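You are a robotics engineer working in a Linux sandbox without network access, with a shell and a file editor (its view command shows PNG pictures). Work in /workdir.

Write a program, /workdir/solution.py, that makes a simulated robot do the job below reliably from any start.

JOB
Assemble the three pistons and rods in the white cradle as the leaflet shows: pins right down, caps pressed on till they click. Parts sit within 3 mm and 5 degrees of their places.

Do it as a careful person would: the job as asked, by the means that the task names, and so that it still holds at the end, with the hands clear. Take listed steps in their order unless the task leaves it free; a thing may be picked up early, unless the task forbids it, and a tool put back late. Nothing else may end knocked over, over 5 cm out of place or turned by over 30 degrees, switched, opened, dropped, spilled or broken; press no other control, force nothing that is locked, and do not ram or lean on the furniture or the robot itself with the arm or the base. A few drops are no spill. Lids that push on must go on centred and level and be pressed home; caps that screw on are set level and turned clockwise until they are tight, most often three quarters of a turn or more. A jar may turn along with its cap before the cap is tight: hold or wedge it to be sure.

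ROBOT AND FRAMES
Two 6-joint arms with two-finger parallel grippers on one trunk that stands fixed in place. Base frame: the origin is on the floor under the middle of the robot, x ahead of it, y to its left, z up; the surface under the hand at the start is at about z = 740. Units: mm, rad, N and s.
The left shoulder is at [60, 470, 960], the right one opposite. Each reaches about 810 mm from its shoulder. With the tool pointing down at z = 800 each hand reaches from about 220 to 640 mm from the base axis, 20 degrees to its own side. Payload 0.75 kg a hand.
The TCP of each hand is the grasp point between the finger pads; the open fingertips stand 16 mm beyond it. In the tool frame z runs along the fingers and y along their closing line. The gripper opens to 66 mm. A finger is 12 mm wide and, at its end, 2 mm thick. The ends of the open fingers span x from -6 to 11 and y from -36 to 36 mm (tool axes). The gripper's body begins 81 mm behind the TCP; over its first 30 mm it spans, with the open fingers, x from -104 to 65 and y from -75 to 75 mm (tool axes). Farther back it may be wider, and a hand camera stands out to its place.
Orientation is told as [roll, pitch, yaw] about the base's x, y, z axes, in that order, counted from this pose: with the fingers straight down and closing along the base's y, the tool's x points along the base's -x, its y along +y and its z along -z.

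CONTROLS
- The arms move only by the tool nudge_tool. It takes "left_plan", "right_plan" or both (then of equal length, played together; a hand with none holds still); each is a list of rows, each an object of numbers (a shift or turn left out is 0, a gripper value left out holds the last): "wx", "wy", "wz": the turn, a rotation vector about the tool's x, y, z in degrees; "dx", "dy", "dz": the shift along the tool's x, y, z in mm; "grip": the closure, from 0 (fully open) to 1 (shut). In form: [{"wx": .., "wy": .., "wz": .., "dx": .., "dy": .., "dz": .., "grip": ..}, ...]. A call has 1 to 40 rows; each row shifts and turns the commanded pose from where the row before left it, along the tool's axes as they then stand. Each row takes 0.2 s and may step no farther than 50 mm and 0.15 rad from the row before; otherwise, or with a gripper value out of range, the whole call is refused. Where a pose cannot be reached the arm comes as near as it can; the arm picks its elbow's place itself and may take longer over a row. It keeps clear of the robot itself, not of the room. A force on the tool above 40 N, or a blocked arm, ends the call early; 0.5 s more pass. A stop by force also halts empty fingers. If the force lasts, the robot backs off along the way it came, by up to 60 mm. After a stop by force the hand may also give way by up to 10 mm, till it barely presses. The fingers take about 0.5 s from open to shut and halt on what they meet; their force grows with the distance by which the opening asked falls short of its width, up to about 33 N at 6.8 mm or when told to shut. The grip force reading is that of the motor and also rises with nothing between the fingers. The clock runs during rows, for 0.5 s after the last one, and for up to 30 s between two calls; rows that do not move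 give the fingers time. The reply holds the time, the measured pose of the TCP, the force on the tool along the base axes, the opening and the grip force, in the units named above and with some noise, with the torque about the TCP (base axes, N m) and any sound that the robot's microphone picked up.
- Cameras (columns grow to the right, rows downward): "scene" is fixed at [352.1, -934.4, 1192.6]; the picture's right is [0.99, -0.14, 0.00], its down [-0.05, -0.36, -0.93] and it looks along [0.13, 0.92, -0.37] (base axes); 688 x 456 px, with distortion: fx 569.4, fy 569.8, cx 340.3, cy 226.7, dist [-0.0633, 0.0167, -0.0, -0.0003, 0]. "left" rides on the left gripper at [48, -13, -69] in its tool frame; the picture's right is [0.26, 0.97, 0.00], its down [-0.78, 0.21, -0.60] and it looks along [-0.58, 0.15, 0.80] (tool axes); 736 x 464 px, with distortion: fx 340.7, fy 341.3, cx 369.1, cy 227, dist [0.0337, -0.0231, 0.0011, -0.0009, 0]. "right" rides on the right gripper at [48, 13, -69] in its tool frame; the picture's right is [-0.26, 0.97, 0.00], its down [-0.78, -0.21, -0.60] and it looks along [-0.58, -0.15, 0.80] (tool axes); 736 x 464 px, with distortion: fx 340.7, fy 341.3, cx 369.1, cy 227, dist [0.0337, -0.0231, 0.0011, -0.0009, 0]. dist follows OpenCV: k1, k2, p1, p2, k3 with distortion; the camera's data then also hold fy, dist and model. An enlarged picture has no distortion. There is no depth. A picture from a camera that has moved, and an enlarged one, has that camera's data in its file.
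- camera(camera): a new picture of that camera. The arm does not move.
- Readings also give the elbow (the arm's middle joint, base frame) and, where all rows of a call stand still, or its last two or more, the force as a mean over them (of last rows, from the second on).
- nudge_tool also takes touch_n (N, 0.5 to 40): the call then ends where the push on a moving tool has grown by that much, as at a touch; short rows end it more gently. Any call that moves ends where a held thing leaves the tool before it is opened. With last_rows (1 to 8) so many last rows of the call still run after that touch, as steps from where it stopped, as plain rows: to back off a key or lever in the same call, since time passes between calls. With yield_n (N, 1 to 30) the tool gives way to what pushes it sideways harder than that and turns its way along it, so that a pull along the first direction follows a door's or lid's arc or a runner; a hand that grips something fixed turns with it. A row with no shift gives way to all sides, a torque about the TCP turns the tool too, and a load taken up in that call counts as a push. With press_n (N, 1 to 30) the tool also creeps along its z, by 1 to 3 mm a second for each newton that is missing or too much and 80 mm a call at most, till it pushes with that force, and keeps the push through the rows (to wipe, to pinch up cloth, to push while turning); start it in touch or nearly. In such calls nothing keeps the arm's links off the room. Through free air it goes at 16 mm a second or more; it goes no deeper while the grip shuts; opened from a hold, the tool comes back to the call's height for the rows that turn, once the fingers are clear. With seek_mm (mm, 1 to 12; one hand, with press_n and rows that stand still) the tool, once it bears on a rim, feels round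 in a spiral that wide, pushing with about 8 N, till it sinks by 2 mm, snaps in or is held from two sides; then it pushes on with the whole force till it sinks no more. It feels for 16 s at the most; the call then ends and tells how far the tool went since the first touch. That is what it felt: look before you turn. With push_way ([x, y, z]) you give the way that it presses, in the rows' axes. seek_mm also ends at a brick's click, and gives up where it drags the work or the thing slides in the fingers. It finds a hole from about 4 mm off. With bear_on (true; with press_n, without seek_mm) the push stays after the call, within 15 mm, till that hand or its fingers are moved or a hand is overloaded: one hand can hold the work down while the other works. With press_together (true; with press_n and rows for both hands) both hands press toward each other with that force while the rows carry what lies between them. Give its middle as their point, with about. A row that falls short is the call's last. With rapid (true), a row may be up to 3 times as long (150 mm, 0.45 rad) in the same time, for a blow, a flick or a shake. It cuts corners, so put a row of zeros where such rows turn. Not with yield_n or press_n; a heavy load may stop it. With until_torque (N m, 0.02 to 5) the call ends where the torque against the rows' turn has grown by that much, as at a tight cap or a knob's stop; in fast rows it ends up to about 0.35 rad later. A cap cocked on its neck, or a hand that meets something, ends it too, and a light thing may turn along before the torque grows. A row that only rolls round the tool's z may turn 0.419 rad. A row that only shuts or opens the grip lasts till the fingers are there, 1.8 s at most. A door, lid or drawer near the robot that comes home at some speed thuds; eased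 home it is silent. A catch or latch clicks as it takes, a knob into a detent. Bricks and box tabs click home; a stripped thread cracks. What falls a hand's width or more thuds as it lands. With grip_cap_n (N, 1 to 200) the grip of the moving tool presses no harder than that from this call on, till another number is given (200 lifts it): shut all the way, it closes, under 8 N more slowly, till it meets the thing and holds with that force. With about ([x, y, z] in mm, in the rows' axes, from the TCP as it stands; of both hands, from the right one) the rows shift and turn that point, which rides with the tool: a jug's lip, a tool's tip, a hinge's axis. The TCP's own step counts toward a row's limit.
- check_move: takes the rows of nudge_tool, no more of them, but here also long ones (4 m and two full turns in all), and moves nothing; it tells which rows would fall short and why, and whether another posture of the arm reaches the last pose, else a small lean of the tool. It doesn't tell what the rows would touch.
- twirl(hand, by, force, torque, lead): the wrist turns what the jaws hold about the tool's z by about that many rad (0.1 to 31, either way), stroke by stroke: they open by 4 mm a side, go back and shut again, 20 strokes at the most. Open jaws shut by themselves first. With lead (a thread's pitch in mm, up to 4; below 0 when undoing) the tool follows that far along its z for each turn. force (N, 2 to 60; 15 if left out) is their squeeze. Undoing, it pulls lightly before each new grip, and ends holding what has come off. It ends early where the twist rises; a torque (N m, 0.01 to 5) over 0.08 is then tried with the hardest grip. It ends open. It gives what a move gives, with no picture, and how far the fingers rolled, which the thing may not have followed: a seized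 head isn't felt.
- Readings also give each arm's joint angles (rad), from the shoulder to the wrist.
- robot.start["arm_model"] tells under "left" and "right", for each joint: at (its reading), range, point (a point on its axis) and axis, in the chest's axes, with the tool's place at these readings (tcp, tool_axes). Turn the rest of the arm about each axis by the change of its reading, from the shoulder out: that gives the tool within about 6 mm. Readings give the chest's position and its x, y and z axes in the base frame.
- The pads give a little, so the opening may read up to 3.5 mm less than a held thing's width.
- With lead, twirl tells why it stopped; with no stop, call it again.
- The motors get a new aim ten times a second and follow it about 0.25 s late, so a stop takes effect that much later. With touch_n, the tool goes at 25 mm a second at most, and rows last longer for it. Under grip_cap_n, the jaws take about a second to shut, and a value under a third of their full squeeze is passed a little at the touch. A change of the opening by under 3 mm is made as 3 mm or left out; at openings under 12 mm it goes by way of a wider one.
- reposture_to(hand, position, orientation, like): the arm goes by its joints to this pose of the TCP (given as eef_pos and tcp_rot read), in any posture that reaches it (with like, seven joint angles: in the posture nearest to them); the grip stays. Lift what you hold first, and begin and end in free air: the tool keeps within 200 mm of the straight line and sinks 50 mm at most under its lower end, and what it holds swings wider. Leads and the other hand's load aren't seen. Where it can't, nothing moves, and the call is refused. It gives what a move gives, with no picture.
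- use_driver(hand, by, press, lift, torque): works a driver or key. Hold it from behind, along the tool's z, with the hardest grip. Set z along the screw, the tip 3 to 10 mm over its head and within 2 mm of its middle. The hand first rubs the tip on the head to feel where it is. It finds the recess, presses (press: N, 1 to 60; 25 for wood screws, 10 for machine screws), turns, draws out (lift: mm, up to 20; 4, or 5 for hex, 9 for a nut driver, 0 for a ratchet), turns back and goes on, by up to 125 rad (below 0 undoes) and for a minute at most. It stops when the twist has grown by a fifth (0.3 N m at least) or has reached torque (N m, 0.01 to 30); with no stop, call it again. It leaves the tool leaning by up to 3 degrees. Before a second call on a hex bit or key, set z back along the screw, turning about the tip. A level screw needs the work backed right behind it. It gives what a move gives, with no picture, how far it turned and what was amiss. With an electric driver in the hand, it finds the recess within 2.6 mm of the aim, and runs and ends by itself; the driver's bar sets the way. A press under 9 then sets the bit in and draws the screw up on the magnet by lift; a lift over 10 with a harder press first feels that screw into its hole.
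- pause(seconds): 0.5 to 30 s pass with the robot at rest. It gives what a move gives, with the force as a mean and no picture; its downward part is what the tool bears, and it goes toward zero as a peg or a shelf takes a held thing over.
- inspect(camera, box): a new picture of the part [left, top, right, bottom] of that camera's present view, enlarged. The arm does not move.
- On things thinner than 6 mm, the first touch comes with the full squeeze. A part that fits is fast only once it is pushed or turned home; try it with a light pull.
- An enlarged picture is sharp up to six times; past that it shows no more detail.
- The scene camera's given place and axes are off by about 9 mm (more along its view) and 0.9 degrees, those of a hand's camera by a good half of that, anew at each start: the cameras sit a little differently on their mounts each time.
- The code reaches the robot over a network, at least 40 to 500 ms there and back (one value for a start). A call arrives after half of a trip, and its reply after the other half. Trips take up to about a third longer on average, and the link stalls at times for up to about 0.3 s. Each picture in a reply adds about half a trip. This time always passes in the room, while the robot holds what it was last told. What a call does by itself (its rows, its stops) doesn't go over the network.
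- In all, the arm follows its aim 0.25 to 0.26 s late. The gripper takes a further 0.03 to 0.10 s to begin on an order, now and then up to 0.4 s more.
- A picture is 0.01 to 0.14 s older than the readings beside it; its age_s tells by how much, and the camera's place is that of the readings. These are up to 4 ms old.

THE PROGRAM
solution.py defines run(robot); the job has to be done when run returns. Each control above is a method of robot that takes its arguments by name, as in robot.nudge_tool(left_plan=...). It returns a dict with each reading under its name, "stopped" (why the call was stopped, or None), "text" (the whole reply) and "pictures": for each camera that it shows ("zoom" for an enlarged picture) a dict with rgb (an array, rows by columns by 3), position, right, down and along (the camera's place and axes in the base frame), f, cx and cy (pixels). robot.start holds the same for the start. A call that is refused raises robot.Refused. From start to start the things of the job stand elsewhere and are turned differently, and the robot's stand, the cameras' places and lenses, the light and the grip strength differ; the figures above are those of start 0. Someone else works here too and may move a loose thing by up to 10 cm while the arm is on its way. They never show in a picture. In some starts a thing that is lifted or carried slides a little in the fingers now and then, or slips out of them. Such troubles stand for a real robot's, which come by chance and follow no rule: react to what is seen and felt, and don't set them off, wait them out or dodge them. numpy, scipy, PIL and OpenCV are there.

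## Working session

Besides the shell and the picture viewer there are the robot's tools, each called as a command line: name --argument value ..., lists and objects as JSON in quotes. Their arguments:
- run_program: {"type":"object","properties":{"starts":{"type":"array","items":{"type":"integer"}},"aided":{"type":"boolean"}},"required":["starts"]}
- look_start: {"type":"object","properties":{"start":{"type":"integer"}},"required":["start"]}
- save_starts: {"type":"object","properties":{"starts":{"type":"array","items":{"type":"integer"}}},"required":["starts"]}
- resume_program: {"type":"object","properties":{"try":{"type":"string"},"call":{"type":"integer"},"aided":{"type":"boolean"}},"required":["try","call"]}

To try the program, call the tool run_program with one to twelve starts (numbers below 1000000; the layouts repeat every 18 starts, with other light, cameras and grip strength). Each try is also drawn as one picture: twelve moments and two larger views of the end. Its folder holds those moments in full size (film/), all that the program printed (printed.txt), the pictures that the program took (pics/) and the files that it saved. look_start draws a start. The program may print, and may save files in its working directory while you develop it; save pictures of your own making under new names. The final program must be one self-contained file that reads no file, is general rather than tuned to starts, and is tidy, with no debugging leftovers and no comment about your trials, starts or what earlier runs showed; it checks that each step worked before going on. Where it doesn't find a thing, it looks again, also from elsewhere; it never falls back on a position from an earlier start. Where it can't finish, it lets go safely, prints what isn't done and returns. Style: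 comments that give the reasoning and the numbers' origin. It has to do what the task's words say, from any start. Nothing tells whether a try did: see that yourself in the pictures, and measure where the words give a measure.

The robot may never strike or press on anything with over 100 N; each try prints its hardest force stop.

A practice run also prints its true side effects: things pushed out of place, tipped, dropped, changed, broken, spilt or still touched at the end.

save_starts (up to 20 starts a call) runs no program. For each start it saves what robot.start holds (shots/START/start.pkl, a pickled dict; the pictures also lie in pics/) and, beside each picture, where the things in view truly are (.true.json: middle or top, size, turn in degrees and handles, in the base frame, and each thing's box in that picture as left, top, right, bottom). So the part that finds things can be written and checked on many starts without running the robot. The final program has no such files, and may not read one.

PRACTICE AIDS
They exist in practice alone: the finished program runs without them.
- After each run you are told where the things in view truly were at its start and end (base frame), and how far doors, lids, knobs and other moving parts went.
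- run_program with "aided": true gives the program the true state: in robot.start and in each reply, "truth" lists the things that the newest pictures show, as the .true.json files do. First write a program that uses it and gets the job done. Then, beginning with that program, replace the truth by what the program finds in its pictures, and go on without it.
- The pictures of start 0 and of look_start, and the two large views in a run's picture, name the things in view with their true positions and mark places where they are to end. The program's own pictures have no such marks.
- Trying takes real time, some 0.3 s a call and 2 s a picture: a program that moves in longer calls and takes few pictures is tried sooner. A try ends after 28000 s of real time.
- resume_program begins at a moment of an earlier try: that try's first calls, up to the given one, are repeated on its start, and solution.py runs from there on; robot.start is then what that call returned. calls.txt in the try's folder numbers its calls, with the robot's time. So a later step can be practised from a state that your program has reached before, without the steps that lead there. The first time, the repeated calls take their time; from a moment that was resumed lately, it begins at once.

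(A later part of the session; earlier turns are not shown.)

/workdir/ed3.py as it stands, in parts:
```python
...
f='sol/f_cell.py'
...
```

run_program --starts '[202,203,204,205,206,207,208,209,210,211,212,213]'

```text
start 202: the program ran to its end; ended at 1435 s after 962 calls; force stops 0; side effects: none; picture: runs/067_start202/film.png
truly, at the start (base frame, mm): piston middle [594.0, 374.0, 779.0], turned -85.0 degrees; connecting rod middle [689.0, -226.0, 748.0], turned -84.0 degrees; gudgeon pin middle [465.0, 301.0, 763.0], turned -85.0 degrees; piston middle [601.0, 284.0, 779.0], turned -85.0 degrees; connecting rod middle [634.0, -317.0, 748.0], turned -90.0 degrees; gudgeon pin middle [469.0, 253.0, 763.0], turned -85.0 degrees; piston middle [609.0, 194.0, 779.0], turned -85.0 degrees; connecting rod middle [665.0, -447.0, 748.0], turned -89.0 degrees; gudgeon pin middle [473.0, 205.0, 763.0], turned -85.0 degrees; big-end cap middle [400.0, -168.0, 748.0], turned -108.0 degrees; big-end cap middle [515.0, -319.0, 748.0], turned -51.0 degrees; big-end cap middle [459.0, -318.0, 748.0], turned -83.0 degrees
truly, at the end (base frame, mm): piston middle [655.0, -102.0, 779.0], turned -85.0 degrees; connecting rod middle [579.0, 71.0, 778.0], turned -85.0 degrees; gudgeon pin middle [644.0, -13.0, 780.0], turned -52.0 degrees; piston middle [640.0, 76.0, 779.0], turned -85.0 degrees; connecting rod middle [594.0, -108.0, 778.0], turned -85.0 degrees; gudgeon pin middle [651.0, -103.0, 780.0], turned -74.0 degrees; piston middle [647.0, -12.0, 779.0], turned -85.0 degrees; connecting rod middle [587.0, -18.0, 778.0], turned -85.0 degrees; big-end cap middle [520.0, 65.0, 779.0], turned -85.0 degrees; big-end cap middle [535.0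, -114.0, 779.0], turned -85.0 degrees; big-end cap middle [528.0, -24.0, 779.0], turned -85.0 degrees
All twelve parts were seen to sit, and each cap clicked.

start 203: the program ran to its end; ended at 1210 s after 1057 calls; force stops 0; side effects: none; picture: runs/067_start203/film.png
truly, at the start (base frame, mm): piston middle [596.0, 361.0, 779.0], turned -88.0 degrees; connecting rod middle [596.0, -248.0, 748.0], turned -83.0 degrees; gudgeon pin middle [464.0, 294.0, 763.0], turned -88.0 degrees; piston middle [599.0, 271.0, 779.0], turned -88.0 degrees; connecting rod middle [643.0, -334.0, 748.0], turned -85.0 degrees; gudgeon pin middle [466.0, 246.0, 763.0], turned -88.0 degrees; piston middle [603.0, 182.0, 779.0], turned -88.0 degrees; connecting rod middle [664.0, -430.0, 748.0], turned -81.0 degrees; gudgeon pin middle [468.0, 198.0, 763.0], turned -88.0 degrees; big-end cap middle [392.0, -117.0, 748.0], turned -100.0 degrees; big-end cap middle [524.0, -364.0, 748.0], turned -89.0 degrees; big-end cap middle [393.0, -335.0, 748.0], turned -73.0 degrees
truly, at the end (base frame, mm): piston middle [636.0, -117.0, 779.0], turned -88.0 degrees; connecting rod middle [567.0, 61.0, 778.0], turned -87.0 degrees; gudgeon pin middle [628.0, -28.0, 780.0], turned 172.0 degrees; piston middle [629.0, 63.0, 779.0], turned -88.0 degrees; connecting rod middle [574.0, -119.0, 778.0], turned -87.0 degrees; gudgeon pin middle [632.0, -117.0, 780.0], turned -81.0 degrees; piston middle [632.0, -28.0, 779.0], turned -88.0 degrees; connecting rod middle [571.0, -30.0, 778.0], turned -89.0 degrees; gudgeon pin middle [625.0, 64.0, 780.0], turned -121.0 degrees; big-end cap middle [508.0, 58.0, 779.0], turned -87.0 degrees; big-end cap middle [512.0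, -31.0, 779.0], turned -89.0 degrees; big-end cap middle [516.0, -122.0, 779.0], turned -87.0 degrees
All twelve parts were seen to sit, and each cap clicked.

start 204: the program ran to its end; ended at 1179 s after 1013 calls; force stops 0; side effects: none; picture: runs/067_start204/film.png
truly, at the start (base frame, mm): piston middle [576.0, 402.0, 779.0], turned -84.0 degrees; connecting rod middle [643.0, -179.0, 748.0], turned -81.0 degrees; gudgeon pin middle [450.0, 326.0, 763.0], turned -84.0 degrees; piston middle [586.0, 312.0, 779.0], turned -84.0 degrees; connecting rod middle [676.0, -282.0, 748.0], turned -79.0 degrees; gudgeon pin middle [455.0, 278.0, 763.0], turned -84.0 degrees; piston middle [595.0, 223.0, 779.0], turned -84.0 degrees; connecting rod middle [698.0, -376.0, 748.0], turned -82.0 degrees; gudgeon pin middle [460.0, 230.0, 763.0], turned -84.0 degrees; big-end cap middle [440.0, -172.0, 748.0], turned -56.0 degrees; big-end cap middle [504.0, -207.0, 748.0], turned -63.0 degrees; big-end cap middle [397.0, -329.0, 748.0], turned -44.0 degrees
truly, at the end (base frame, mm): piston middle [647.0, -73.0, 779.0], turned -84.0 degrees; connecting rod middle [568.0, 98.0, 778.0], turned -84.0 degrees; gudgeon pin middle [634.0, 15.0, 780.0], turned -177.0 degrees; piston middle [629.0, 104.0, 779.0], turned -84.0 degrees; connecting rod middle [587.0, -79.0, 778.0], turned -84.0 degrees; gudgeon pin middle [644.0, -73.0, 780.0], turned 175.0 degrees; piston middle [638.0, 16.0, 779.0], turned -84.0 degrees; connecting rod middle [577.0, 10.0, 778.0], turned -85.0 degrees; gudgeon pin middle [625.0, 104.0, 780.0], turned 25.0 degrees; big-end cap middle [528.0, -85.0, 779.0], turned -84.0 degrees; big-end cap middle [509.0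, 92.0, 779.0], turned -84.0 degrees; big-end cap middle [519.0, 4.0, 779.0], turned -85.0 degrees
All twelve parts were seen to sit, and each cap clicked.

start 205: the program ran to its end; ended at 1656 s after 1119 calls; force stops 0; side effects: none; picture: runs/067_start205/film.png
truly, at the start (base frame, mm): piston middle [579.0, 385.0, 779.0], turned -86.0 degrees; connecting rod middle [602.0, -220.0, 748.0], turned -83.0 degrees; gudgeon pin middle [451.0, 313.0, 763.0], turned -86.0 degrees; piston middle [586.0, 295.0, 779.0], turned -86.0 degrees; connecting rod middle [606.0, -307.0, 748.0], turned -77.0 degrees; gudgeon pin middle [454.0, 265.0, 763.0], turned -86.0 degrees; piston middle [593.0, 206.0, 779.0], turned -86.0 degrees; connecting rod middle [602.0, -438.0, 748.0], turned -112.0 degrees; gudgeon pin middle [458.0, 217.0, 763.0], turned -86.0 degrees; big-end cap middle [373.0, -192.0, 748.0], turned -90.0 degrees; big-end cap middle [485.0, -303.0, 748.0], turned -95.0 degrees; big-end cap middle [407.0, -377.0, 748.0], turned -48.0 degrees
truly, at the end (base frame, mm): piston middle [637.0, -91.0, 779.0], turned -86.0 degrees; connecting rod middle [562.0, 82.0, 778.0], turned -85.0 degrees; gudgeon pin middle [626.0, -2.0, 780.0], turned -170.0 degrees; piston middle [623.0, 87.0, 779.0], turned -86.0 degrees; connecting rod middle [576.0, -96.0, 778.0], turned -86.0 degrees; gudgeon pin middle [633.0, -92.0, 780.0], turned 151.0 degrees; piston middle [630.0, -1.0, 779.0], turned -86.0 degrees; connecting rod middle [569.0, -6.0, 778.0], turned -86.0 degrees; gudgeon pin middle [619.0, 87.0, 780.0], turned -120.0 degrees; big-end cap middle [503.0, 77.0, 779.0], turned -85.0 degrees; big-end cap middle [517.0, -100.0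, 779.0], turned -86.0 degrees; big-end cap middle [510.0, -10.0, 779.0], turned -86.0 degrees
All twelve parts were seen to sit, and each cap clicked.

start 206: the program ran to its end; ended at 1303 s after 1049 calls; force stops 0; side effects: none; picture: runs/067_start206/film.png
truly, at the start (base frame, mm): piston middle [603.0, 362.0, 779.0], turned -87.0 degrees; connecting rod middle [692.0, -227.0, 748.0], turned -79.0 degrees; gudgeon pin middle [472.0, 293.0, 763.0], turned -87.0 degrees; piston middle [607.0, 272.0, 779.0], turned -87.0 degrees; connecting rod middle [624.0, -326.0, 748.0], turned -95.0 degrees; gudgeon pin middle [475.0, 245.0, 763.0], turned -87.0 degrees; piston middle [612.0, 182.0, 779.0], turned -87.0 degrees; connecting rod middle [648.0, -444.0, 748.0], turned -94.0 degrees; gudgeon pin middle [477.0, 197.0, 763.0], turned -87.0 degrees; big-end cap middle [392.0, -126.0, 748.0], turned -50.0 degrees; big-end cap middle [488.0, -250.0, 748.0], turned -49.0 degrees; big-end cap middle [394.0, -352.0, 748.0], turned -55.0 degrees
truly, at the end (base frame, mm): piston middle [648.0, -116.0, 779.0], turned -87.0 degrees; connecting rod middle [578.0, 60.0, 778.0], turned -86.0 degrees; gudgeon pin middle [640.0, -28.0, 780.0], turned 38.0 degrees; piston middle [639.0, 64.0, 779.0], turned -87.0 degrees; connecting rod middle [587.0, -120.0, 778.0], turned -86.0 degrees; gudgeon pin middle [645.0, -116.0, 780.0], turned 37.0 degrees; piston middle [644.0, -27.0, 779.0], turned -87.0 degrees; connecting rod middle [583.0, -30.0, 778.0], turned -88.0 degrees; gudgeon pin middle [635.0, 64.0, 780.0], turned -144.0 degrees; big-end cap middle [528.0, -124.0, 779.0], turned -86.0 degrees; big-end cap middle [519.0, 56.0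, 779.0], turned -86.0 degrees; big-end cap middle [524.0, -32.0, 779.0], turned -88.0 degrees
All twelve parts were seen to sit, and each cap clicked.

start 207: the program ran to its end; ended at 1715 s after 1092 calls; force stops 0; side effects: none; picture: runs/067_start207/film.png
truly, at the start (base frame, mm): piston middle [566.0, 402.0, 779.0], turned -84.0 degrees; connecting rod middle [662.0, -183.0, 748.0], turned -69.0 degrees; gudgeon pin middle [440.0, 325.0, 763.0], turned -84.0 degrees; piston middle [576.0, 312.0, 779.0], turned -84.0 degrees; connecting rod middle [655.0, -287.0, 748.0], turned -82.0 degrees; gudgeon pin middle [446.0, 277.0, 763.0], turned -84.0 degrees; piston middle [587.0, 223.0, 779.0], turned -84.0 degrees; connecting rod middle [619.0, -420.0, 748.0], turned -85.0 degrees; gudgeon pin middle [451.0, 230.0, 763.0], turned -84.0 degrees; big-end cap middle [543.0, -232.0, 748.0], turned -85.0 degrees; big-end cap middle [414.0, -194.0, 748.0], turned -111.0 degrees; big-end cap middle [466.0, -374.0, 748.0], turned -117.0 degrees
truly, at the end (base frame, mm): piston middle [641.0, -72.0, 779.0], turned -84.0 degrees; connecting rod middle [560.0, 99.0, 778.0], turned -83.0 degrees; gudgeon pin middle [627.0, 16.0, 780.0], turned -3.0 degrees; piston middle [621.0, 107.0, 779.0], turned -84.0 degrees; connecting rod middle [580.0, -80.0, 778.0], turned -83.0 degrees; gudgeon pin middle [637.0, -72.0, 780.0], turned 175.0 degrees; piston middle [631.0, 17.0, 779.0], turned -84.0 degrees; connecting rod middle [570.0, 10.0, 778.0], turned -84.0 degrees; gudgeon pin middle [617.0, 106.0, 780.0], turned 41.0 degrees; big-end cap middle [522.0, -87.0, 779.0], turned -83.0 degrees; big-end cap middle [502.0, 91.0,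 779.0], turned 97.0 degrees; big-end cap middle [512.0, 3.0, 779.0], turned -84.0 degrees
All twelve parts were seen to sit, and each cap clicked.

start 208: the program ran to its end; ended at 1270 s after 1044 calls; force stops 1, the hardest at 40 N; side effects: none; picture: runs/067_start208/film.png
truly, at the start (base frame, mm): piston middle [578.0, 402.0, 779.0], turned -84.0 degrees; connecting rod middle [607.0, -187.0, 748.0], turned -84.0 degrees; gudgeon pin middle [451.0, 328.0, 763.0], turned -84.0 degrees; piston middle [587.0, 313.0, 779.0], turned -84.0 degrees; connecting rod middle [676.0, -263.0, 748.0], turned -75.0 degrees; gudgeon pin middle [455.0, 280.0, 763.0], turned -84.0 degrees; piston middle [595.0, 223.0, 779.0], turned -84.0 degrees; connecting rod middle [633.0, -403.0, 748.0], turned -120.0 degrees; gudgeon pin middle [460.0, 232.0, 763.0], turned -84.0 degrees; big-end cap middle [394.0, -94.0, 748.0], turned -74.0 degrees; big-end cap middle [437.0, -275.0, 748.0], turned -59.0 degrees; big-end cap middle [501.0, -288.0, 748.0], turned -55.0 degrees
truly, at the end (base frame, mm): piston middle [646.0, -74.0, 779.0], turned -84.0 degrees; connecting rod middle [567.0, 99.0, 778.0], turned -84.0 degrees; gudgeon pin middle [633.0, 17.0, 780.0], turned 19.0 degrees; piston middle [628.0, 105.0, 779.0], turned -84.0 degrees; connecting rod middle [585.0, -80.0, 778.0], turned -85.0 degrees; gudgeon pin middle [642.0, -75.0, 780.0], turned -73.0 degrees; piston middle [637.0, 17.0, 779.0], turned -84.0 degrees; connecting rod middle [576.0, 11.0, 779.0], turned -84.0 degrees; gudgeon pin middle [624.0, 105.0, 780.0], turned 39.0 degrees; big-end cap middle [509.0, 93.0, 779.0], turned -84.0 degrees; big-end cap middle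 [526.0, -86.0, 779.0], turned -85.0 degrees; big-end cap middle [517.0, 5.0, 779.0], turned -84.0 degrees
All twelve parts were seen to sit, and each cap clicked.

start 209: the program ran to its end; ended at 4334 s after 2201 calls; force stops 0; side effects: none; picture: runs/067_start209/film.png
truly, at the start (base frame, mm): piston middle [627.0, 345.0, 779.0], turned -90.0 degrees; connecting rod middle [674.0, -246.0, 748.0], turned -80.0 degrees; gudgeon pin middle [492.0, 284.0, 763.0], turned -90.0 degrees; piston middle [626.0, 255.0, 779.0], turned -90.0 degrees; connecting rod middle [595.0, -348.0, 748.0], turned -87.0 degrees; gudgeon pin middle [492.0, 236.0, 763.0], turned -90.0 degrees; piston middle [625.0, 165.0, 779.0], turned -90.0 degrees; connecting rod middle [582.0, -432.0, 748.0], turned -87.0 degrees; gudgeon pin middle [491.0, 188.0, 763.0], turned -90.0 degrees; big-end cap middle [411.0, -244.0, 748.0], turned -78.0 degrees; big-end cap middle [418.0, -361.0, 748.0], turned -67.0 degrees; big-end cap middle [468.0, -465.0, 748.0], turned -71.0 degrees
truly, at the end (base frame, mm): piston middle [644.0, -134.0, 779.0], turned -90.0 degrees; connecting rod middle [584.0, 46.0, 778.0], turned -90.0 degrees; gudgeon pin middle [641.0, -44.0, 780.0], turned 168.0 degrees; piston middle [645.0, 46.0, 779.0], turned -90.0 degrees; connecting rod middle [583.0, -134.0, 778.0], turned -91.0 degrees; gudgeon pin middle [640.0, -134.0, 780.0], turned 170.0 degrees; piston middle [644.0, -44.0, 779.0], turned -90.0 degrees; connecting rod middle [583.0, -43.0, 778.0], turned -91.0 degrees; gudgeon pin middle [642.0, 46.0, 780.0], turned -164.0 degrees; big-end cap middle [525.0, 46.0, 779.0], turned -90.0 degrees; big-end cap middle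 [524.0, -133.0, 779.0], turned -91.0 degrees; big-end cap middle [524.0, -43.0, 779.0], turned -91.0 degrees
All twelve parts were seen to sit, and each cap clicked.

start 210: the program ran to its end; ended at 1382 s after 989 calls; force stops 0; side effects: none; picture: runs/067_start210/film.png
truly, at the start (base frame, mm): piston middle [585.0, 408.0, 779.0], turned -85.0 degrees; connecting rod middle [662.0, -161.0, 748.0], turned -82.0 degrees; gudgeon pin middle [457.0, 334.0, 763.0], turned -85.0 degrees; piston middle [592.0, 318.0, 779.0], turned -85.0 degrees; connecting rod middle [684.0, -266.0, 748.0], turned -108.0 degrees; gudgeon pin middle [461.0, 287.0, 763.0], turned -85.0 degrees; piston middle [600.0, 228.0, 779.0], turned -85.0 degrees; connecting rod middle [645.0, -391.0, 748.0], turned -105.0 degrees; gudgeon pin middle [465.0, 239.0, 763.0], turned -85.0 degrees; big-end cap middle [553.0, -199.0, 748.0], turned -68.0 degrees; big-end cap middle [474.0, -304.0, 748.0], turned -76.0 degrees; big-end cap middle [523.0, -299.0, 748.0], turned -91.0 degrees
truly, at the end (base frame, mm): piston middle [647.0, -70.0, 779.0], turned -85.0 degrees; connecting rod middle [570.0, 105.0, 778.0], turned -84.0 degrees; gudgeon pin middle [635.0, 20.0, 780.0], turned 1.0 degrees; piston middle [631.0, 111.0, 779.0], turned -85.0 degrees; connecting rod middle [586.0, -75.0, 778.0], turned -86.0 degrees; gudgeon pin middle [643.0, -70.0, 780.0], turned 174.0 degrees; piston middle [639.0, 21.0, 779.0], turned -85.0 degrees; connecting rod middle [578.0, 15.0, 778.0], turned -85.0 degrees; gudgeon pin middle [628.0, 111.0, 780.0], turned 12.0 degrees; big-end cap middle [512.0, 99.0, 779.0], turned -84.0 degrees; big-end cap middle [519.0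, 10.0, 779.0], turned -85.0 degrees; big-end cap middle [527.0, -79.0, 779.0], turned -86.0 degrees
All twelve parts were seen to sit, and each cap clicked.

start 211: the program ran to its end; ended at 1100 s after 915 calls; force stops 0; side effects: none; picture: runs/067_start211/film.png
truly, at the start (base frame, mm): piston middle [612.0, 366.0, 779.0], turned -89.0 degrees; connecting rod middle [597.0, -230.0, 748.0], turned -85.0 degrees; gudgeon pin middle [479.0, 301.0, 763.0], turned -89.0 degrees; piston middle [614.0, 276.0, 779.0], turned -89.0 degrees; connecting rod middle [676.0, -323.0, 748.0], turned -86.0 degrees; gudgeon pin middle [481.0, 253.0, 763.0], turned -89.0 degrees; piston middle [616.0, 186.0, 779.0], turned -89.0 degrees; connecting rod middle [614.0, -449.0, 748.0], turned -99.0 degrees; gudgeon pin middle [482.0, 205.0, 763.0], turned -89.0 degrees; big-end cap middle [381.0, -124.0, 748.0], turned -127.0 degrees; big-end cap middle [488.0, -273.0, 748.0], turned -97.0 degrees; big-end cap middle [543.0, -319.0, 748.0], turned -93.0 degrees
truly, at the end (base frame, mm): piston middle [644.0, -114.0, 779.0], turned -89.0 degrees; connecting rod middle [579.0, 65.0, 778.0], turned -88.0 degrees; gudgeon pin middle [638.0, -24.0, 780.0], turned -59.0 degrees; piston middle [640.0, 67.0, 779.0], turned -89.0 degrees; connecting rod middle [583.0, -115.0, 778.0], turned -89.0 degrees; gudgeon pin middle [640.0, -114.0, 780.0], turned -83.0 degrees; piston middle [642.0, -24.0, 779.0], turned -89.0 degrees; connecting rod middle [581.0, -25.0, 778.0], turned -89.0 degrees; gudgeon pin middle [636.0, 67.0, 780.0], turned -132.0 degrees; big-end cap middle [520.0, 62.0, 779.0], turned -88.0 degrees; big-end cap middle [524.0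, -116.0, 779.0], turned -89.0 degrees; big-end cap middle [522.0, -26.0, 779.0], turned -89.0 degrees
All twelve parts were seen to sit, and each cap clicked.

start 212: the program ran to its end; ended at 1282 s after 1056 calls; force stops 0; side effects: none; picture: runs/067_start212/film.png
truly, at the start (base frame, mm): piston middle [583.0, 380.0, 779.0], turned -85.0 degrees; connecting rod middle [632.0, -219.0, 748.0], turned -97.0 degrees; gudgeon pin middle [454.0, 307.0, 763.0], turned -85.0 degrees; piston middle [590.0, 290.0, 779.0], turned -85.0 degrees; connecting rod middle [677.0, -319.0, 748.0], turned -86.0 degrees; gudgeon pin middle [459.0, 259.0, 763.0], turned -85.0 degrees; piston middle [598.0, 200.0, 779.0], turned -85.0 degrees; connecting rod middle [656.0, -439.0, 748.0], turned -78.0 degrees; gudgeon pin middle [463.0, 211.0, 763.0], turned -85.0 degrees; big-end cap middle [383.0, -195.0, 748.0], turned -83.0 degrees; big-end cap middle [424.0, -271.0, 748.0], turned -101.0 degrees; big-end cap middle [504.0, -342.0, 748.0], turned -53.0 degrees
truly, at the end (base frame, mm): piston middle [644.0, -98.0, 779.0], turned -85.0 degrees; connecting rod middle [568.0, 76.0, 778.0], turned -85.0 degrees; gudgeon pin middle [633.0, -7.0, 780.0], turned -52.0 degrees; piston middle [629.0, 81.0, 779.0], turned -85.0 degrees; connecting rod middle [583.0, -102.0, 778.0], turned -86.0 degrees; gudgeon pin middle [640.0, -98.0, 780.0], turned -29.0 degrees; piston middle [636.0, -7.0, 779.0], turned -85.0 degrees; connecting rod middle [576.0, -12.0, 778.0], turned -86.0 degrees; gudgeon pin middle [625.0, 81.0, 780.0], turned -119.0 degrees; big-end cap middle [509.0, 71.0, 779.0], turned -85.0 degrees; big-end cap middle [524.0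, -106.0, 779.0], turned -86.0 degrees; big-end cap middle [517.0, -16.0, 779.0], turned -86.0 degrees
All twelve parts were seen to sit, and each cap clicked.

start 213: the program ran to its end; ended at 1515 s after 959 calls; force stops 0; side effects: none; picture: runs/067_start213/film.png
truly, at the start (base frame, mm): piston middle [585.0, 372.0, 779.0], turned -87.0 degrees; connecting rod middle [609.0, -229.0, 748.0], turned -96.0 degrees; gudgeon pin middle [454.0, 303.0, 763.0], turned -87.0 degrees; piston middle [590.0, 282.0, 779.0], turned -87.0 degrees; connecting rod middle [593.0, -315.0, 748.0], turned -87.0 degrees; gudgeon pin middle [457.0, 255.0, 763.0], turned -87.0 degrees; piston middle [595.0, 192.0, 779.0], turned -87.0 degrees; connecting rod middle [629.0, -399.0, 748.0], turned -89.0 degrees; gudgeon pin middle [460.0, 207.0, 763.0], turned -87.0 degrees; big-end cap middle [495.0, -245.0, 748.0], turned -89.0 degrees; big-end cap middle [415.0, -222.0, 748.0], turned -101.0 degrees; big-end cap middle [429.0, -345.0, 748.0], turned -93.0 degrees
truly, at the end (base frame, mm): piston middle [632.0, -105.0, 779.0], turned -87.0 degrees; connecting rod middle [561.0, 71.0, 778.0], turned -86.0 degrees; gudgeon pin middle [624.0, -16.0, 780.0], turned -53.0 degrees; piston middle [622.0, 75.0, 779.0], turned -87.0 degrees; connecting rod middle [571.0, -108.0, 778.0], turned -87.0 degrees; gudgeon pin middle [628.0, -106.0, 780.0], turned 162.0 degrees; piston middle [627.0, -16.0, 779.0], turned -87.0 degrees; connecting rod middle [566.0, -19.0, 778.0], turned -87.0 degrees; gudgeon pin middle [619.0, 75.0, 780.0], turned 11.0 degrees; big-end cap middle [512.0, -112.0, 779.0], turned -87.0 degrees; big-end cap middle [502.0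, 67.0, 779.0], turned -86.0 degrees; big-end cap middle [507.0, -22.0, 779.0], turned -87.0 degrees
All twelve parts were seen to sit, and each cap clicked.
```

```bash
cd /workdir; for s in 202 203 204 205 206 207 208 209 210 211 212 213; do echo "$s: $(grep -n reposture runs/067_start$s/calls.txt | cut -d: -f1 | tr '\n' ' ')"; done; ls runs/067_start209 runs/067_start209/film; ls runs/067_start209/pics | wc -l; head -5 runs/067_start209/calls.txt; cat picsof.py; cat mont.py
```

```text
202: 1 2 
203: 1 2 654 898 
204: 1 2 
205: 1 2 233 557 929 
206: 1 2 
207: 1 2 254 707 
208: 1 2 379 
209: 1 2 
210: 1 2 687 796 
211: 1 2 
212: 1 2 458 
213: 1 2 
runs/067_start209:
calls.txt
film
film.png
pics
printed.txt
solution.py

runs/067_start209/film:
00_0s.png
01_80s.png
02_209s.png
03_418s.png
04_761s.png
05_1052s.png
06_1612s.png
07_2210s.png
08_2717s.png
09_3176s.png
10_3901s.png
11_4334s.png
1386
1 0.8 s reposture_to
2 1.7 s reposture_to
3 5.3 s nudge_tool
4 8.4 s nudge_tool
5 8.6 s inspect
"""picsof.py RUN FROM TO: picture files of the inspect calls in that range"""
import sys,glob
run=sys.argv[1]; calls=[int(l.split()[0]) for l in open(f'runs/{run}/calls.txt') if 'inspect' in l]
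fs=sorted(glob.glob(f'runs/{run}/pics/*_zoom.png'),key=lambda f:int(f.split('/')[-1].split('_')[0]))
print(' '.join(f for c,f in zip(calls,fs) if int(sys.argv[2])<=c<=int(sys.argv[3])))
import sys,cv2,numpy as np
def mont(files,cols,scale,out,labels=None):
    ims=[]
    for i,f in enumerate(files):
        im=cv2.imread(f) if isinstance(f,str) else f
        im=cv2.resize(im,None,fx=scale,fy=scale,interpolation=cv2.INTER_AREA if scale<1 else cv2.INTER_CUBIC)
        if labels: cv2.putText(im,str(labels[i]),(4,16),0,0.5,(0,255,255),1)
        ims.append(im)
    h=max(i.shape[0] for i in ims);w=max(i.shape[1] for i in ims)
    rows=(len(ims)+cols-1)//cols
    M=np.zeros((rows*h,cols*w,3),np.uint8)
    for i,im in enumerate(ims):
        M[i//cols*h:i//cols*h+im.shape[0],i%cols*w:i%cols*w+im.shape[1]]=im
    cv2.imwrite(out,M)
if __name__=='__main__':
    mont(sys.argv[4:],int(sys.argv[2]),float(sys.argv[3]),sys.argv[1],[f.split('/')[-1] for f in sys.argv[4:]])
```

View /workdir/runs/067_start202/film.png

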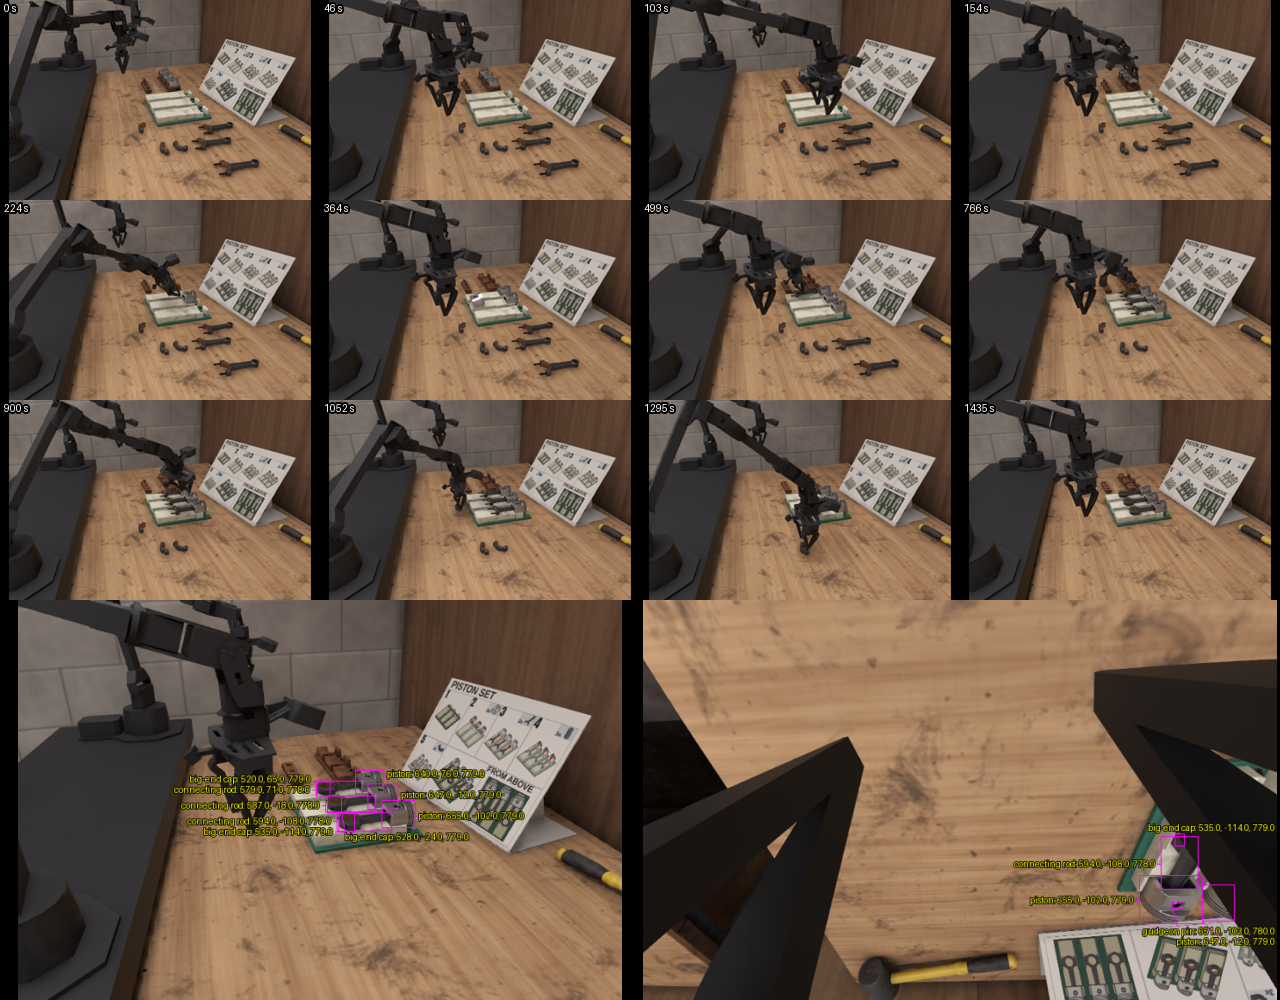

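View /workdir/runs/067_start209/film.png

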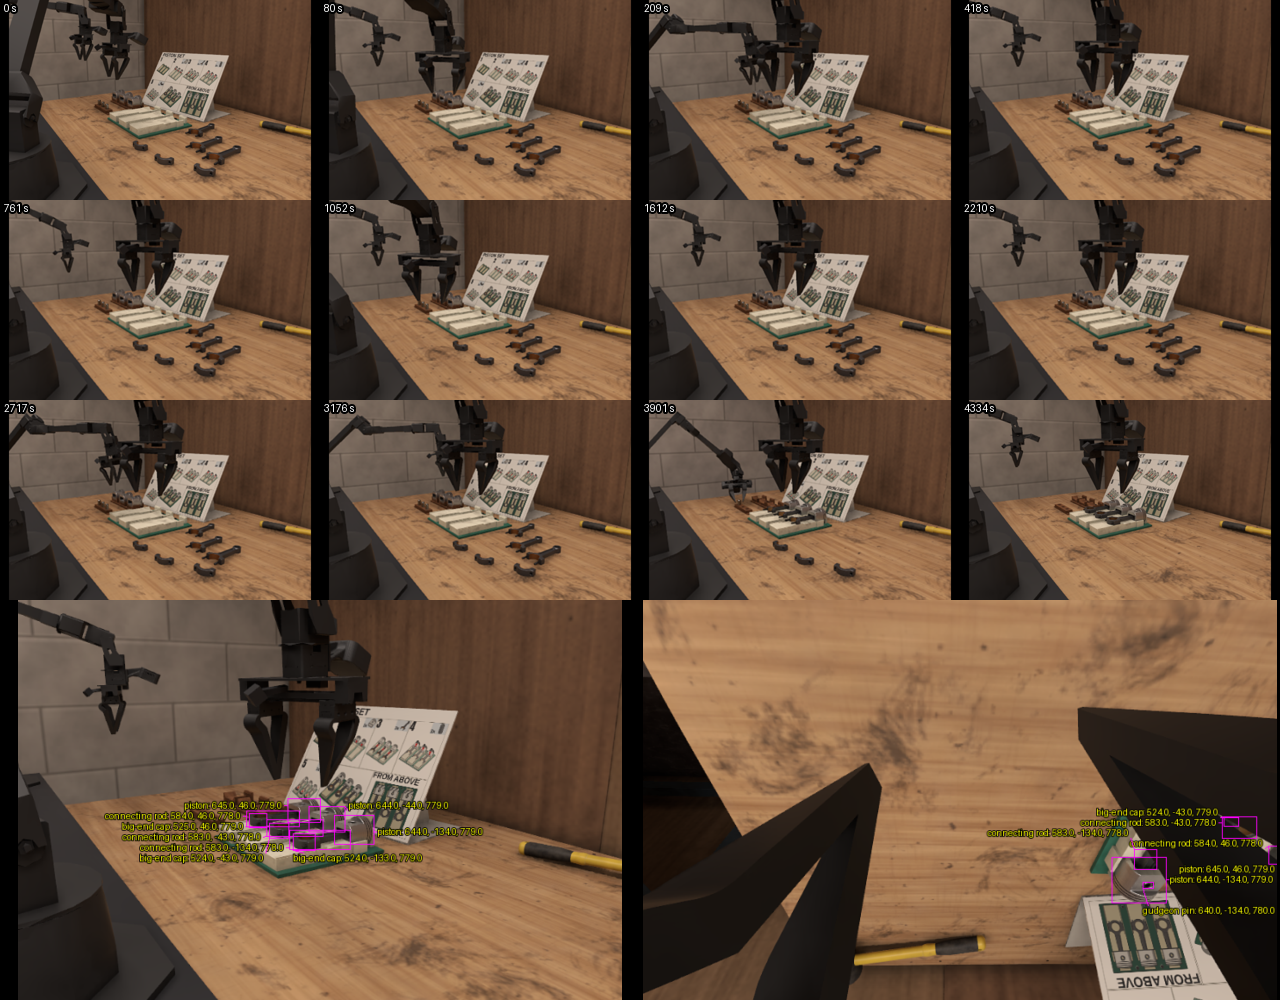

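```bash
cd /workdir && python3 mont.py /tmp/m.png 6 0.35 $(python3 picsof.py 067_start209 55 118) && python3 mont.py /tmp/m2.png 6 0.35 $(python3 picsof.py 067_start202 535 575); cat exp.py; cat dev.py | head -90; cat sol/z_run.py
```

```text
RESUME=None; DROP={}; SEED=2
def run(robot):
    t0=time.time(); job=restore(Job,robot,RESUME) if RESUME else Job(robot)
    try:
        if not RESUME: job.calibrate(); job.survey(); checkpoint(job,'survey')
        job.assemble()
        print('DONE')
    except Trouble as t: print('FAILED',t)
    except Exception: print(traceback.format_exc()[-700:])
    job.withdraw()
    print(NCALL,round(time.time()-t0),round(time.process_time()),TROUBLES)


# ---- development only
import pickle, time, traceback, os, warnings; warnings.filterwarnings('ignore', 'Gimbal')
np.set_printoptions(precision=2, suppress=True, linewidth=190)
DEG = spread(1, 180 / np.pi)
NCALL = [0]; DROP = {}; DROPS = []; RNG = []; SEED = 0
_call = Cell.call
def call(self, control, **a):
    arm = next((x for x in getattr(self, 'arms', []) if x.name + '_plan' in a), None)
    if DROP and arm and arm.load and arm.opening > 5 and len(a[arm.name + '_plan']) >= 6 and DROPS.count(arm.load.kind) < DROP.get(arm.load.kind.name, 0):
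        RNG[:] = RNG or [np.random.default_rng(int(abs(sum(self.robot.start['left_eef_pos'] + self.robot.start['right_ft_force'])) * 10) + SEED)]
        if RNG[0].random() < 0.15:     # a test of the recovery: the hand lets go on its way
            rows = a[arm.name + '_plan']; rows = rows[:RNG[0].integers(2, len(rows))]; DROPS.append(arm.load.kind)
            r = _call(self, control, **{arm.name + '_plan': rows[:-1] + [dict(rows[-1], grip=max(0, 1 - (arm.opening + 12) / 66)), {'dx': 0}, {'dx': 0}, {'dx': 0}, {'dx': 0}, {'dx': 0}, {'grip': 1}]}); NCALL[0] += 1
            log('TEST DROP', arm.load.kind.name, arm.tool[:3, 3], arm.opening); r['stopped'] = 'test drop ' + arm.load.kind.name
            return r
    r = _call(self, control, **a); NCALL[0] += 1
    known = ('t:', 'left_', 'right_', 'chest', 'stops so far', 'left joints', 'right joints')
    if control != 'inspect':
        extra = [l for l in r['text'].split('\n') if l and not l.startswith(known)]
        if extra: log('TEXT', extra)
    return r
Cell.call = call
def overlay(fit, gamma=0.8):
    ims = {}
    for (shot, view, body, o), (J, r, w) in zip(fit.outlines, fit.last):
        im = ims.setdefault(id(view), np.ascontiguousarray((255 * np.clip(view.rgb / 255, 0, 1) ** gamma).astype(np.uint8)[..., ::-1]))
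        uv = view.project(apply(inv(shot.pose) @ body.pose, o.points))
        for u, ok in zip(uv, (w > 0.15) & (np.abs(r) < 1.5)): cv2.circle(im, tuple((u * 16).astype(int).tolist()), 16, (255, 0, 0) if ok else (0, 0, 255), -1, cv2.LINE_AA, 4)
    return list(ims.values())
def save_fit(fit, tag):
    for i, im in enumerate(overlay(fit)): cv2.imwrite(f'o{NCALL[0]:04d}_{tag}_{i}.jpg', im, [cv2.IMWRITE_JPEG_QUALITY, 85])
def report(cell, sights):
    print('cradle', cell.cradle.pose[:3, 3], np.degrees(heading(cell.cradle.pose)).round(2))
    for arm in cell.arms:
        E = np.array([gap(cell.cradle.pose @ s[2] @ inv(arm.mount), forward(arm.side, s[1] + arm.offset)) * DEG for s in sights if s[0] is arm])
        print(arm.name, len(E), 'off', (arm.offset * 1000).round(), 'mount', arm.mount[:3, 3], 'rms', np.sqrt((E ** 2).mean(0)), 'sag', (arm.sag * 1000).round())
def pack(shot):
    return dict(pose=shot.pose.copy(), views=[dict(rgb=v.rgb.astype(np.uint8), f=v.f, cx=v.centre[0], cy=v.centre[1]) for v in shot.views], mount=inv(shot.fingers[1]), opening=2 * shot.fingers[0].boxes[0, 0, 1])
RECS = set(); SURVEYED = []; LOG = None; LOOKS = {}; TROUBLES = []
def log(*a):
    global LOG
    LOG = LOG or open('log.txt', 'w'); print(f'[{NCALL[0]}]', *a, file=LOG, flush=True)
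def pp(T):
    return '%s %s' % (T[:3, 3].round(1), np.degrees(Rotation.from_matrix(T[:3, :3]).as_euler('xyz')).round(1))
def NOTE(what, *a):
    if what == 'recognise':
        fit, part, place, merit = a
        log('rec', part.kind.name, place.round(), 'askew %d share %.2f shown %d merit %.2f' % (part.askew, fit.share[part], fit.shown[part], merit), pp(part.pose))
        if merit > 0.4: save_fit(fit, 'rec_%s_%02d' % (part.kind.name, merit * 100))
        if fit.outlines and len(RECS) < 60 and NCALL[0] not in RECS and SURVEYED:
            RECS.add(NCALL[0]); pickle.dump(dict(shot=pack(fit.outlines[0][0]), place=place, state=state(SURVEYED[0])), open(f'rec{NCALL[0]:04d}.pkl', 'wb'))
    elif what == 'hunt':
        shot, scene = a; metal = strange(shot, scene)[0]; im = np.ascontiguousarray(shot.views[0].rgb.astype(np.uint8)[..., ::-1])
        m = cv2.resize(metal.astype(np.uint8), im.shape[1::-1], interpolation=cv2.INTER_NEAREST); m = m - cv2.erode(m, np.ones((3, 3)))
        im[m > 0] = (255, 0, 255); cv2.imwrite(f'o{NCALL[0]:04d}_hunt.jpg', im)
        log('hunt', [(p[0][:2].round().tolist(), round(p[1]), p[3]) for p in patches(shot, scene) if p[1] > 40])
    elif what == 'look':
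        fit, before = a
        for b in fit.share:
            log('look', getattr(getattr(b, 'kind', None), 'name', 'cradle'), 'share %.2f shown %d' % (fit.share[b], fit.shown[b]), pp(b.pose), 'moved', gap(before[b], b.pose) * DEG if b in before else '', 'sd', np.sqrt(np.diag(fit.doubt[b])) * DEG if b in fit.doubt else '')
        LOOKS[NCALL[0]] = LOOKS.get(NCALL[0], -1) + 1; save_fit(fit, 'look' + 'abcdefghijklmnopqrstuvwxyz'[LOOKS[NCALL[0]]] * (LOOKS[NCALL[0]] > 0))
        if min(fit.share.values()) < 0.62 and not LOOKS[NCALL[0]]: pickle.dump(dict(shots=[pack(s) for s in {id(o[0]): o[0] for o in fit.outlines}.values()], bodies=[(getattr(getattr(b, 'kind', None), 'name', 'cradle'), before.get(b), b.pose) for b in fit.share]), open(f'look{NCALL[0]:04d}.pkl', 'wb'))
    else:
        log(what, *a)
        if what == 'TROUBLE': TROUBLES.append('%d %s' % (NCALL[0], str(a[0]).split(': ')[-1][:40]))
def checkpoint(cell, tag):
    SURVEYED[:] = [cell]
    pickle.dump(state(cell), open(f'ck_{NCALL[0]:04d}_{tag}.pkl', 'wb')); log('checkpoint', tag)
def state(cell):
    return dict(n=NCALL[0], cradle=cell.cradle.pose, racks=[(r.model is PIN_RACK, r.pose) for r in cell.racks], parts=[(KINDS.index(p.kind), p.pose, p.lane) for p in cell.parts],
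             arms=[dict({k: getattr(a, k) for k in ('mount', 'offset', 'way', 'sag', 'friction', 'aim', 'hold')}, load=cell.parts.index(a.load) if a.load else None, lens={k: (v if k != 'rgb' else np.zeros(v.shape, np.uint8)) for k, v in a.lens.items()}) for a in cell.arms])
def restore(cls, robot, f):
    S = pickle.load(open(f, 'rb')); cell = cls.__new__(cls); NCALL[0] = S['n']
    cell.robot, cell.reading, cell.heard, cell.cradle = robot, robot.start, '', None
    cell.place_cradle(S['cradle']); cell.racks = [Body(PIN_RACK if k else PISTON_RACK, T) for k, T in S['racks']]; cell.parts = []; cell.arms = []; cell.falls = []
    for k, T, lane in S['parts']:
        cell.parts.append(Part(KINDS[k], T)); cell.parts[-1].lane = lane; cell.parts[-1].clicked = lane is not None and k == 3; cell.parts[-1].place = inv(cell.cradle.pose) @ T
    for name, d in zip(SIDE, S['arms']):
        a = Arm.__new__(Arm); a.__dict__.update(d); a.cell, a.name, a.side, a.hands, a.ahead = cell, name, SIDE[name], {}, np.zeros(3)
        a.load = None if d['load'] is None else cell.parts[d['load']]; cell.arms.append(a)
    return cell
def desc(G): return 'x%3.0f z%3.0f lean%3.0f roll%3.0f' % (*apply(G, TIP)[::2], np.degrees(np.arctan2(G[0, 2], -G[2, 2])), np.degrees(np.arcsin(G[2, 1]))) + ' spun' * int(G[1, 1] < 0)


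def run(robot):
    job = Job(robot)
    try:
        job.calibrate()
        job.survey()
        job.assemble()
    except Trouble as trouble:
        print(f"Stopped: {trouble}.")
    finally:
        job.withdraw()
    undone = [f"{('right', 'middle', 'left')[lane + 1]} {kind.name}" for kind, lane in job.to_do()]
    print(f"Not done: {', '.join(undone)}." if undone else "All twelve parts were seen to sit, and each cap clicked.")
```

View /tmp/m.png

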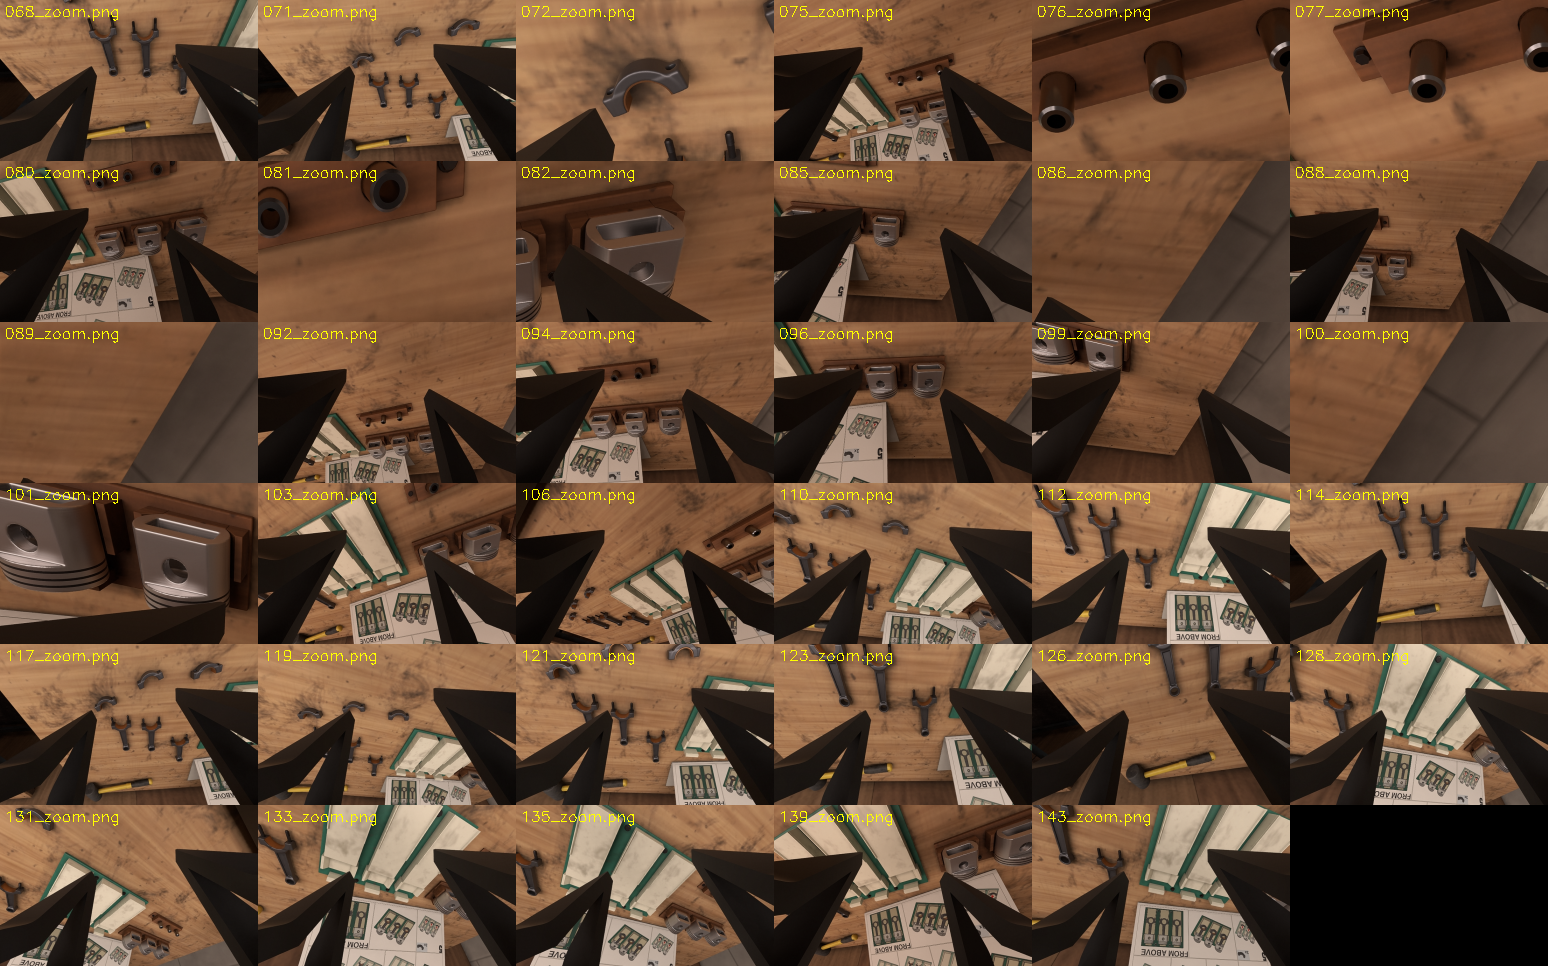

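View /tmp/m2.png

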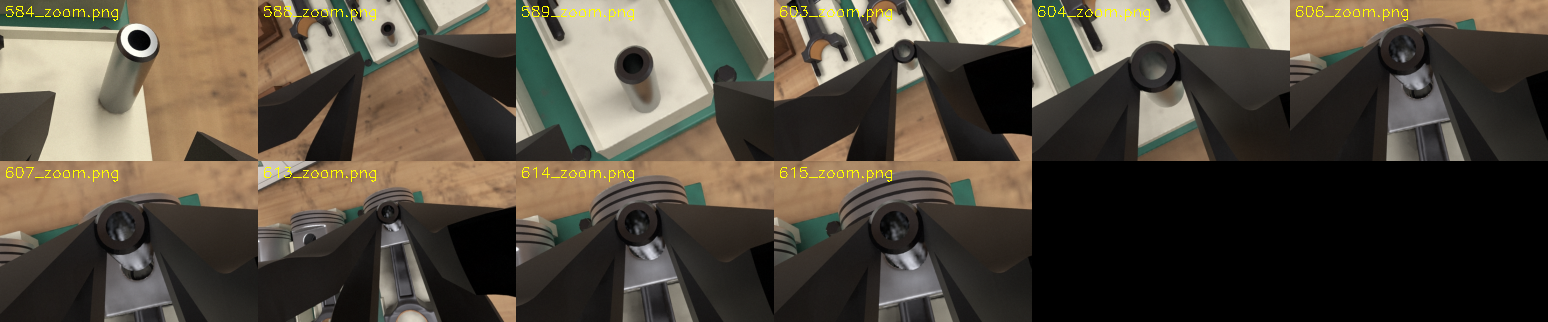

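```bash
cd /workdir && python3 mont.py /tmp/m2.png 4 0.5 $(python3 picsof.py 067_start202 490 520); cat sol/g_kinds.py | sed -n 1,200p | grep -n "patch\|Kind(" ; python3 - <<'E'
import cv2,numpy as np
ims=[]
for n in (75,80,92,94,106):
    im=cv2.imread(f'runs/067_start209/pics/{n:03d}_zoom.png'); f=cv2.blur(im.astype(float),(3,3))
    warm=(f[...,2]-f[...,0])/(f.sum(-1)+12); med=np.median(warm[(f.sum(-1)>200)&(warm>0.15)])
    w=cv2.applyColorMap(np.clip(warm/med*128/0.72,0,255).astype(np.uint8),cv2.COLORMAP_JET); w[warm<0.72*med]=255
    ims.append(np.hstack([im,w])[:340]); print(med)
cv2.imwrite('/tmp/m.png',np.vstack(ims[:4]))
E
```

```text
56:    tumbles: how it may lie after a fall; patch: the least and the most bare metal that it shows (mm2); grasps: see
59:    def __init__(self, name, model, weight, centre, home, turns, laid, rests, tumbles, patch, grasps):
62:        self.laid, self.tumbles, self.patch, self.grasps = laid, tumbles, patch, list(grasps)
93:PISTONS = Kind("piston", PISTON, weight=2.3, centre=(31, 0, 0), home=shift(0.6, 0, AXIS), turns=[np.eye(3)],
95:               tumbles=attitudes(32), patch=(900, 6000), grasps=piston_pinches())
96:RODS = Kind("rod", ROD, weight=2.2, centre=(42, 0, 0), home=shift(0.6 + BORE - SPAN, 0, LANE + HALF), turns=FLIP,
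98:            tumbles=attitudes(65, 0.45, 6), patch=(1100, 6000), grasps=rod_pinches())
99:PINS = Kind("pin", PIN, weight=0.35, centre=(0, 0, 0), home=shift(0.6 + BORE, 0, AXIS + 0.3),
103:            patch=(40, 900), grasps=pin_pinches())
104:CAPS = Kind("cap", CAP, weight=0.45, centre=(-10, 0, 0), home=RODS.home, turns=FLIP,
106:            tumbles=attitudes(30), patch=(350, 1900), grasps=cap_pinches())
0.24875431199693368
0.25387142186766776
0.24795081967213117
0.25
0.2441645053723601
```

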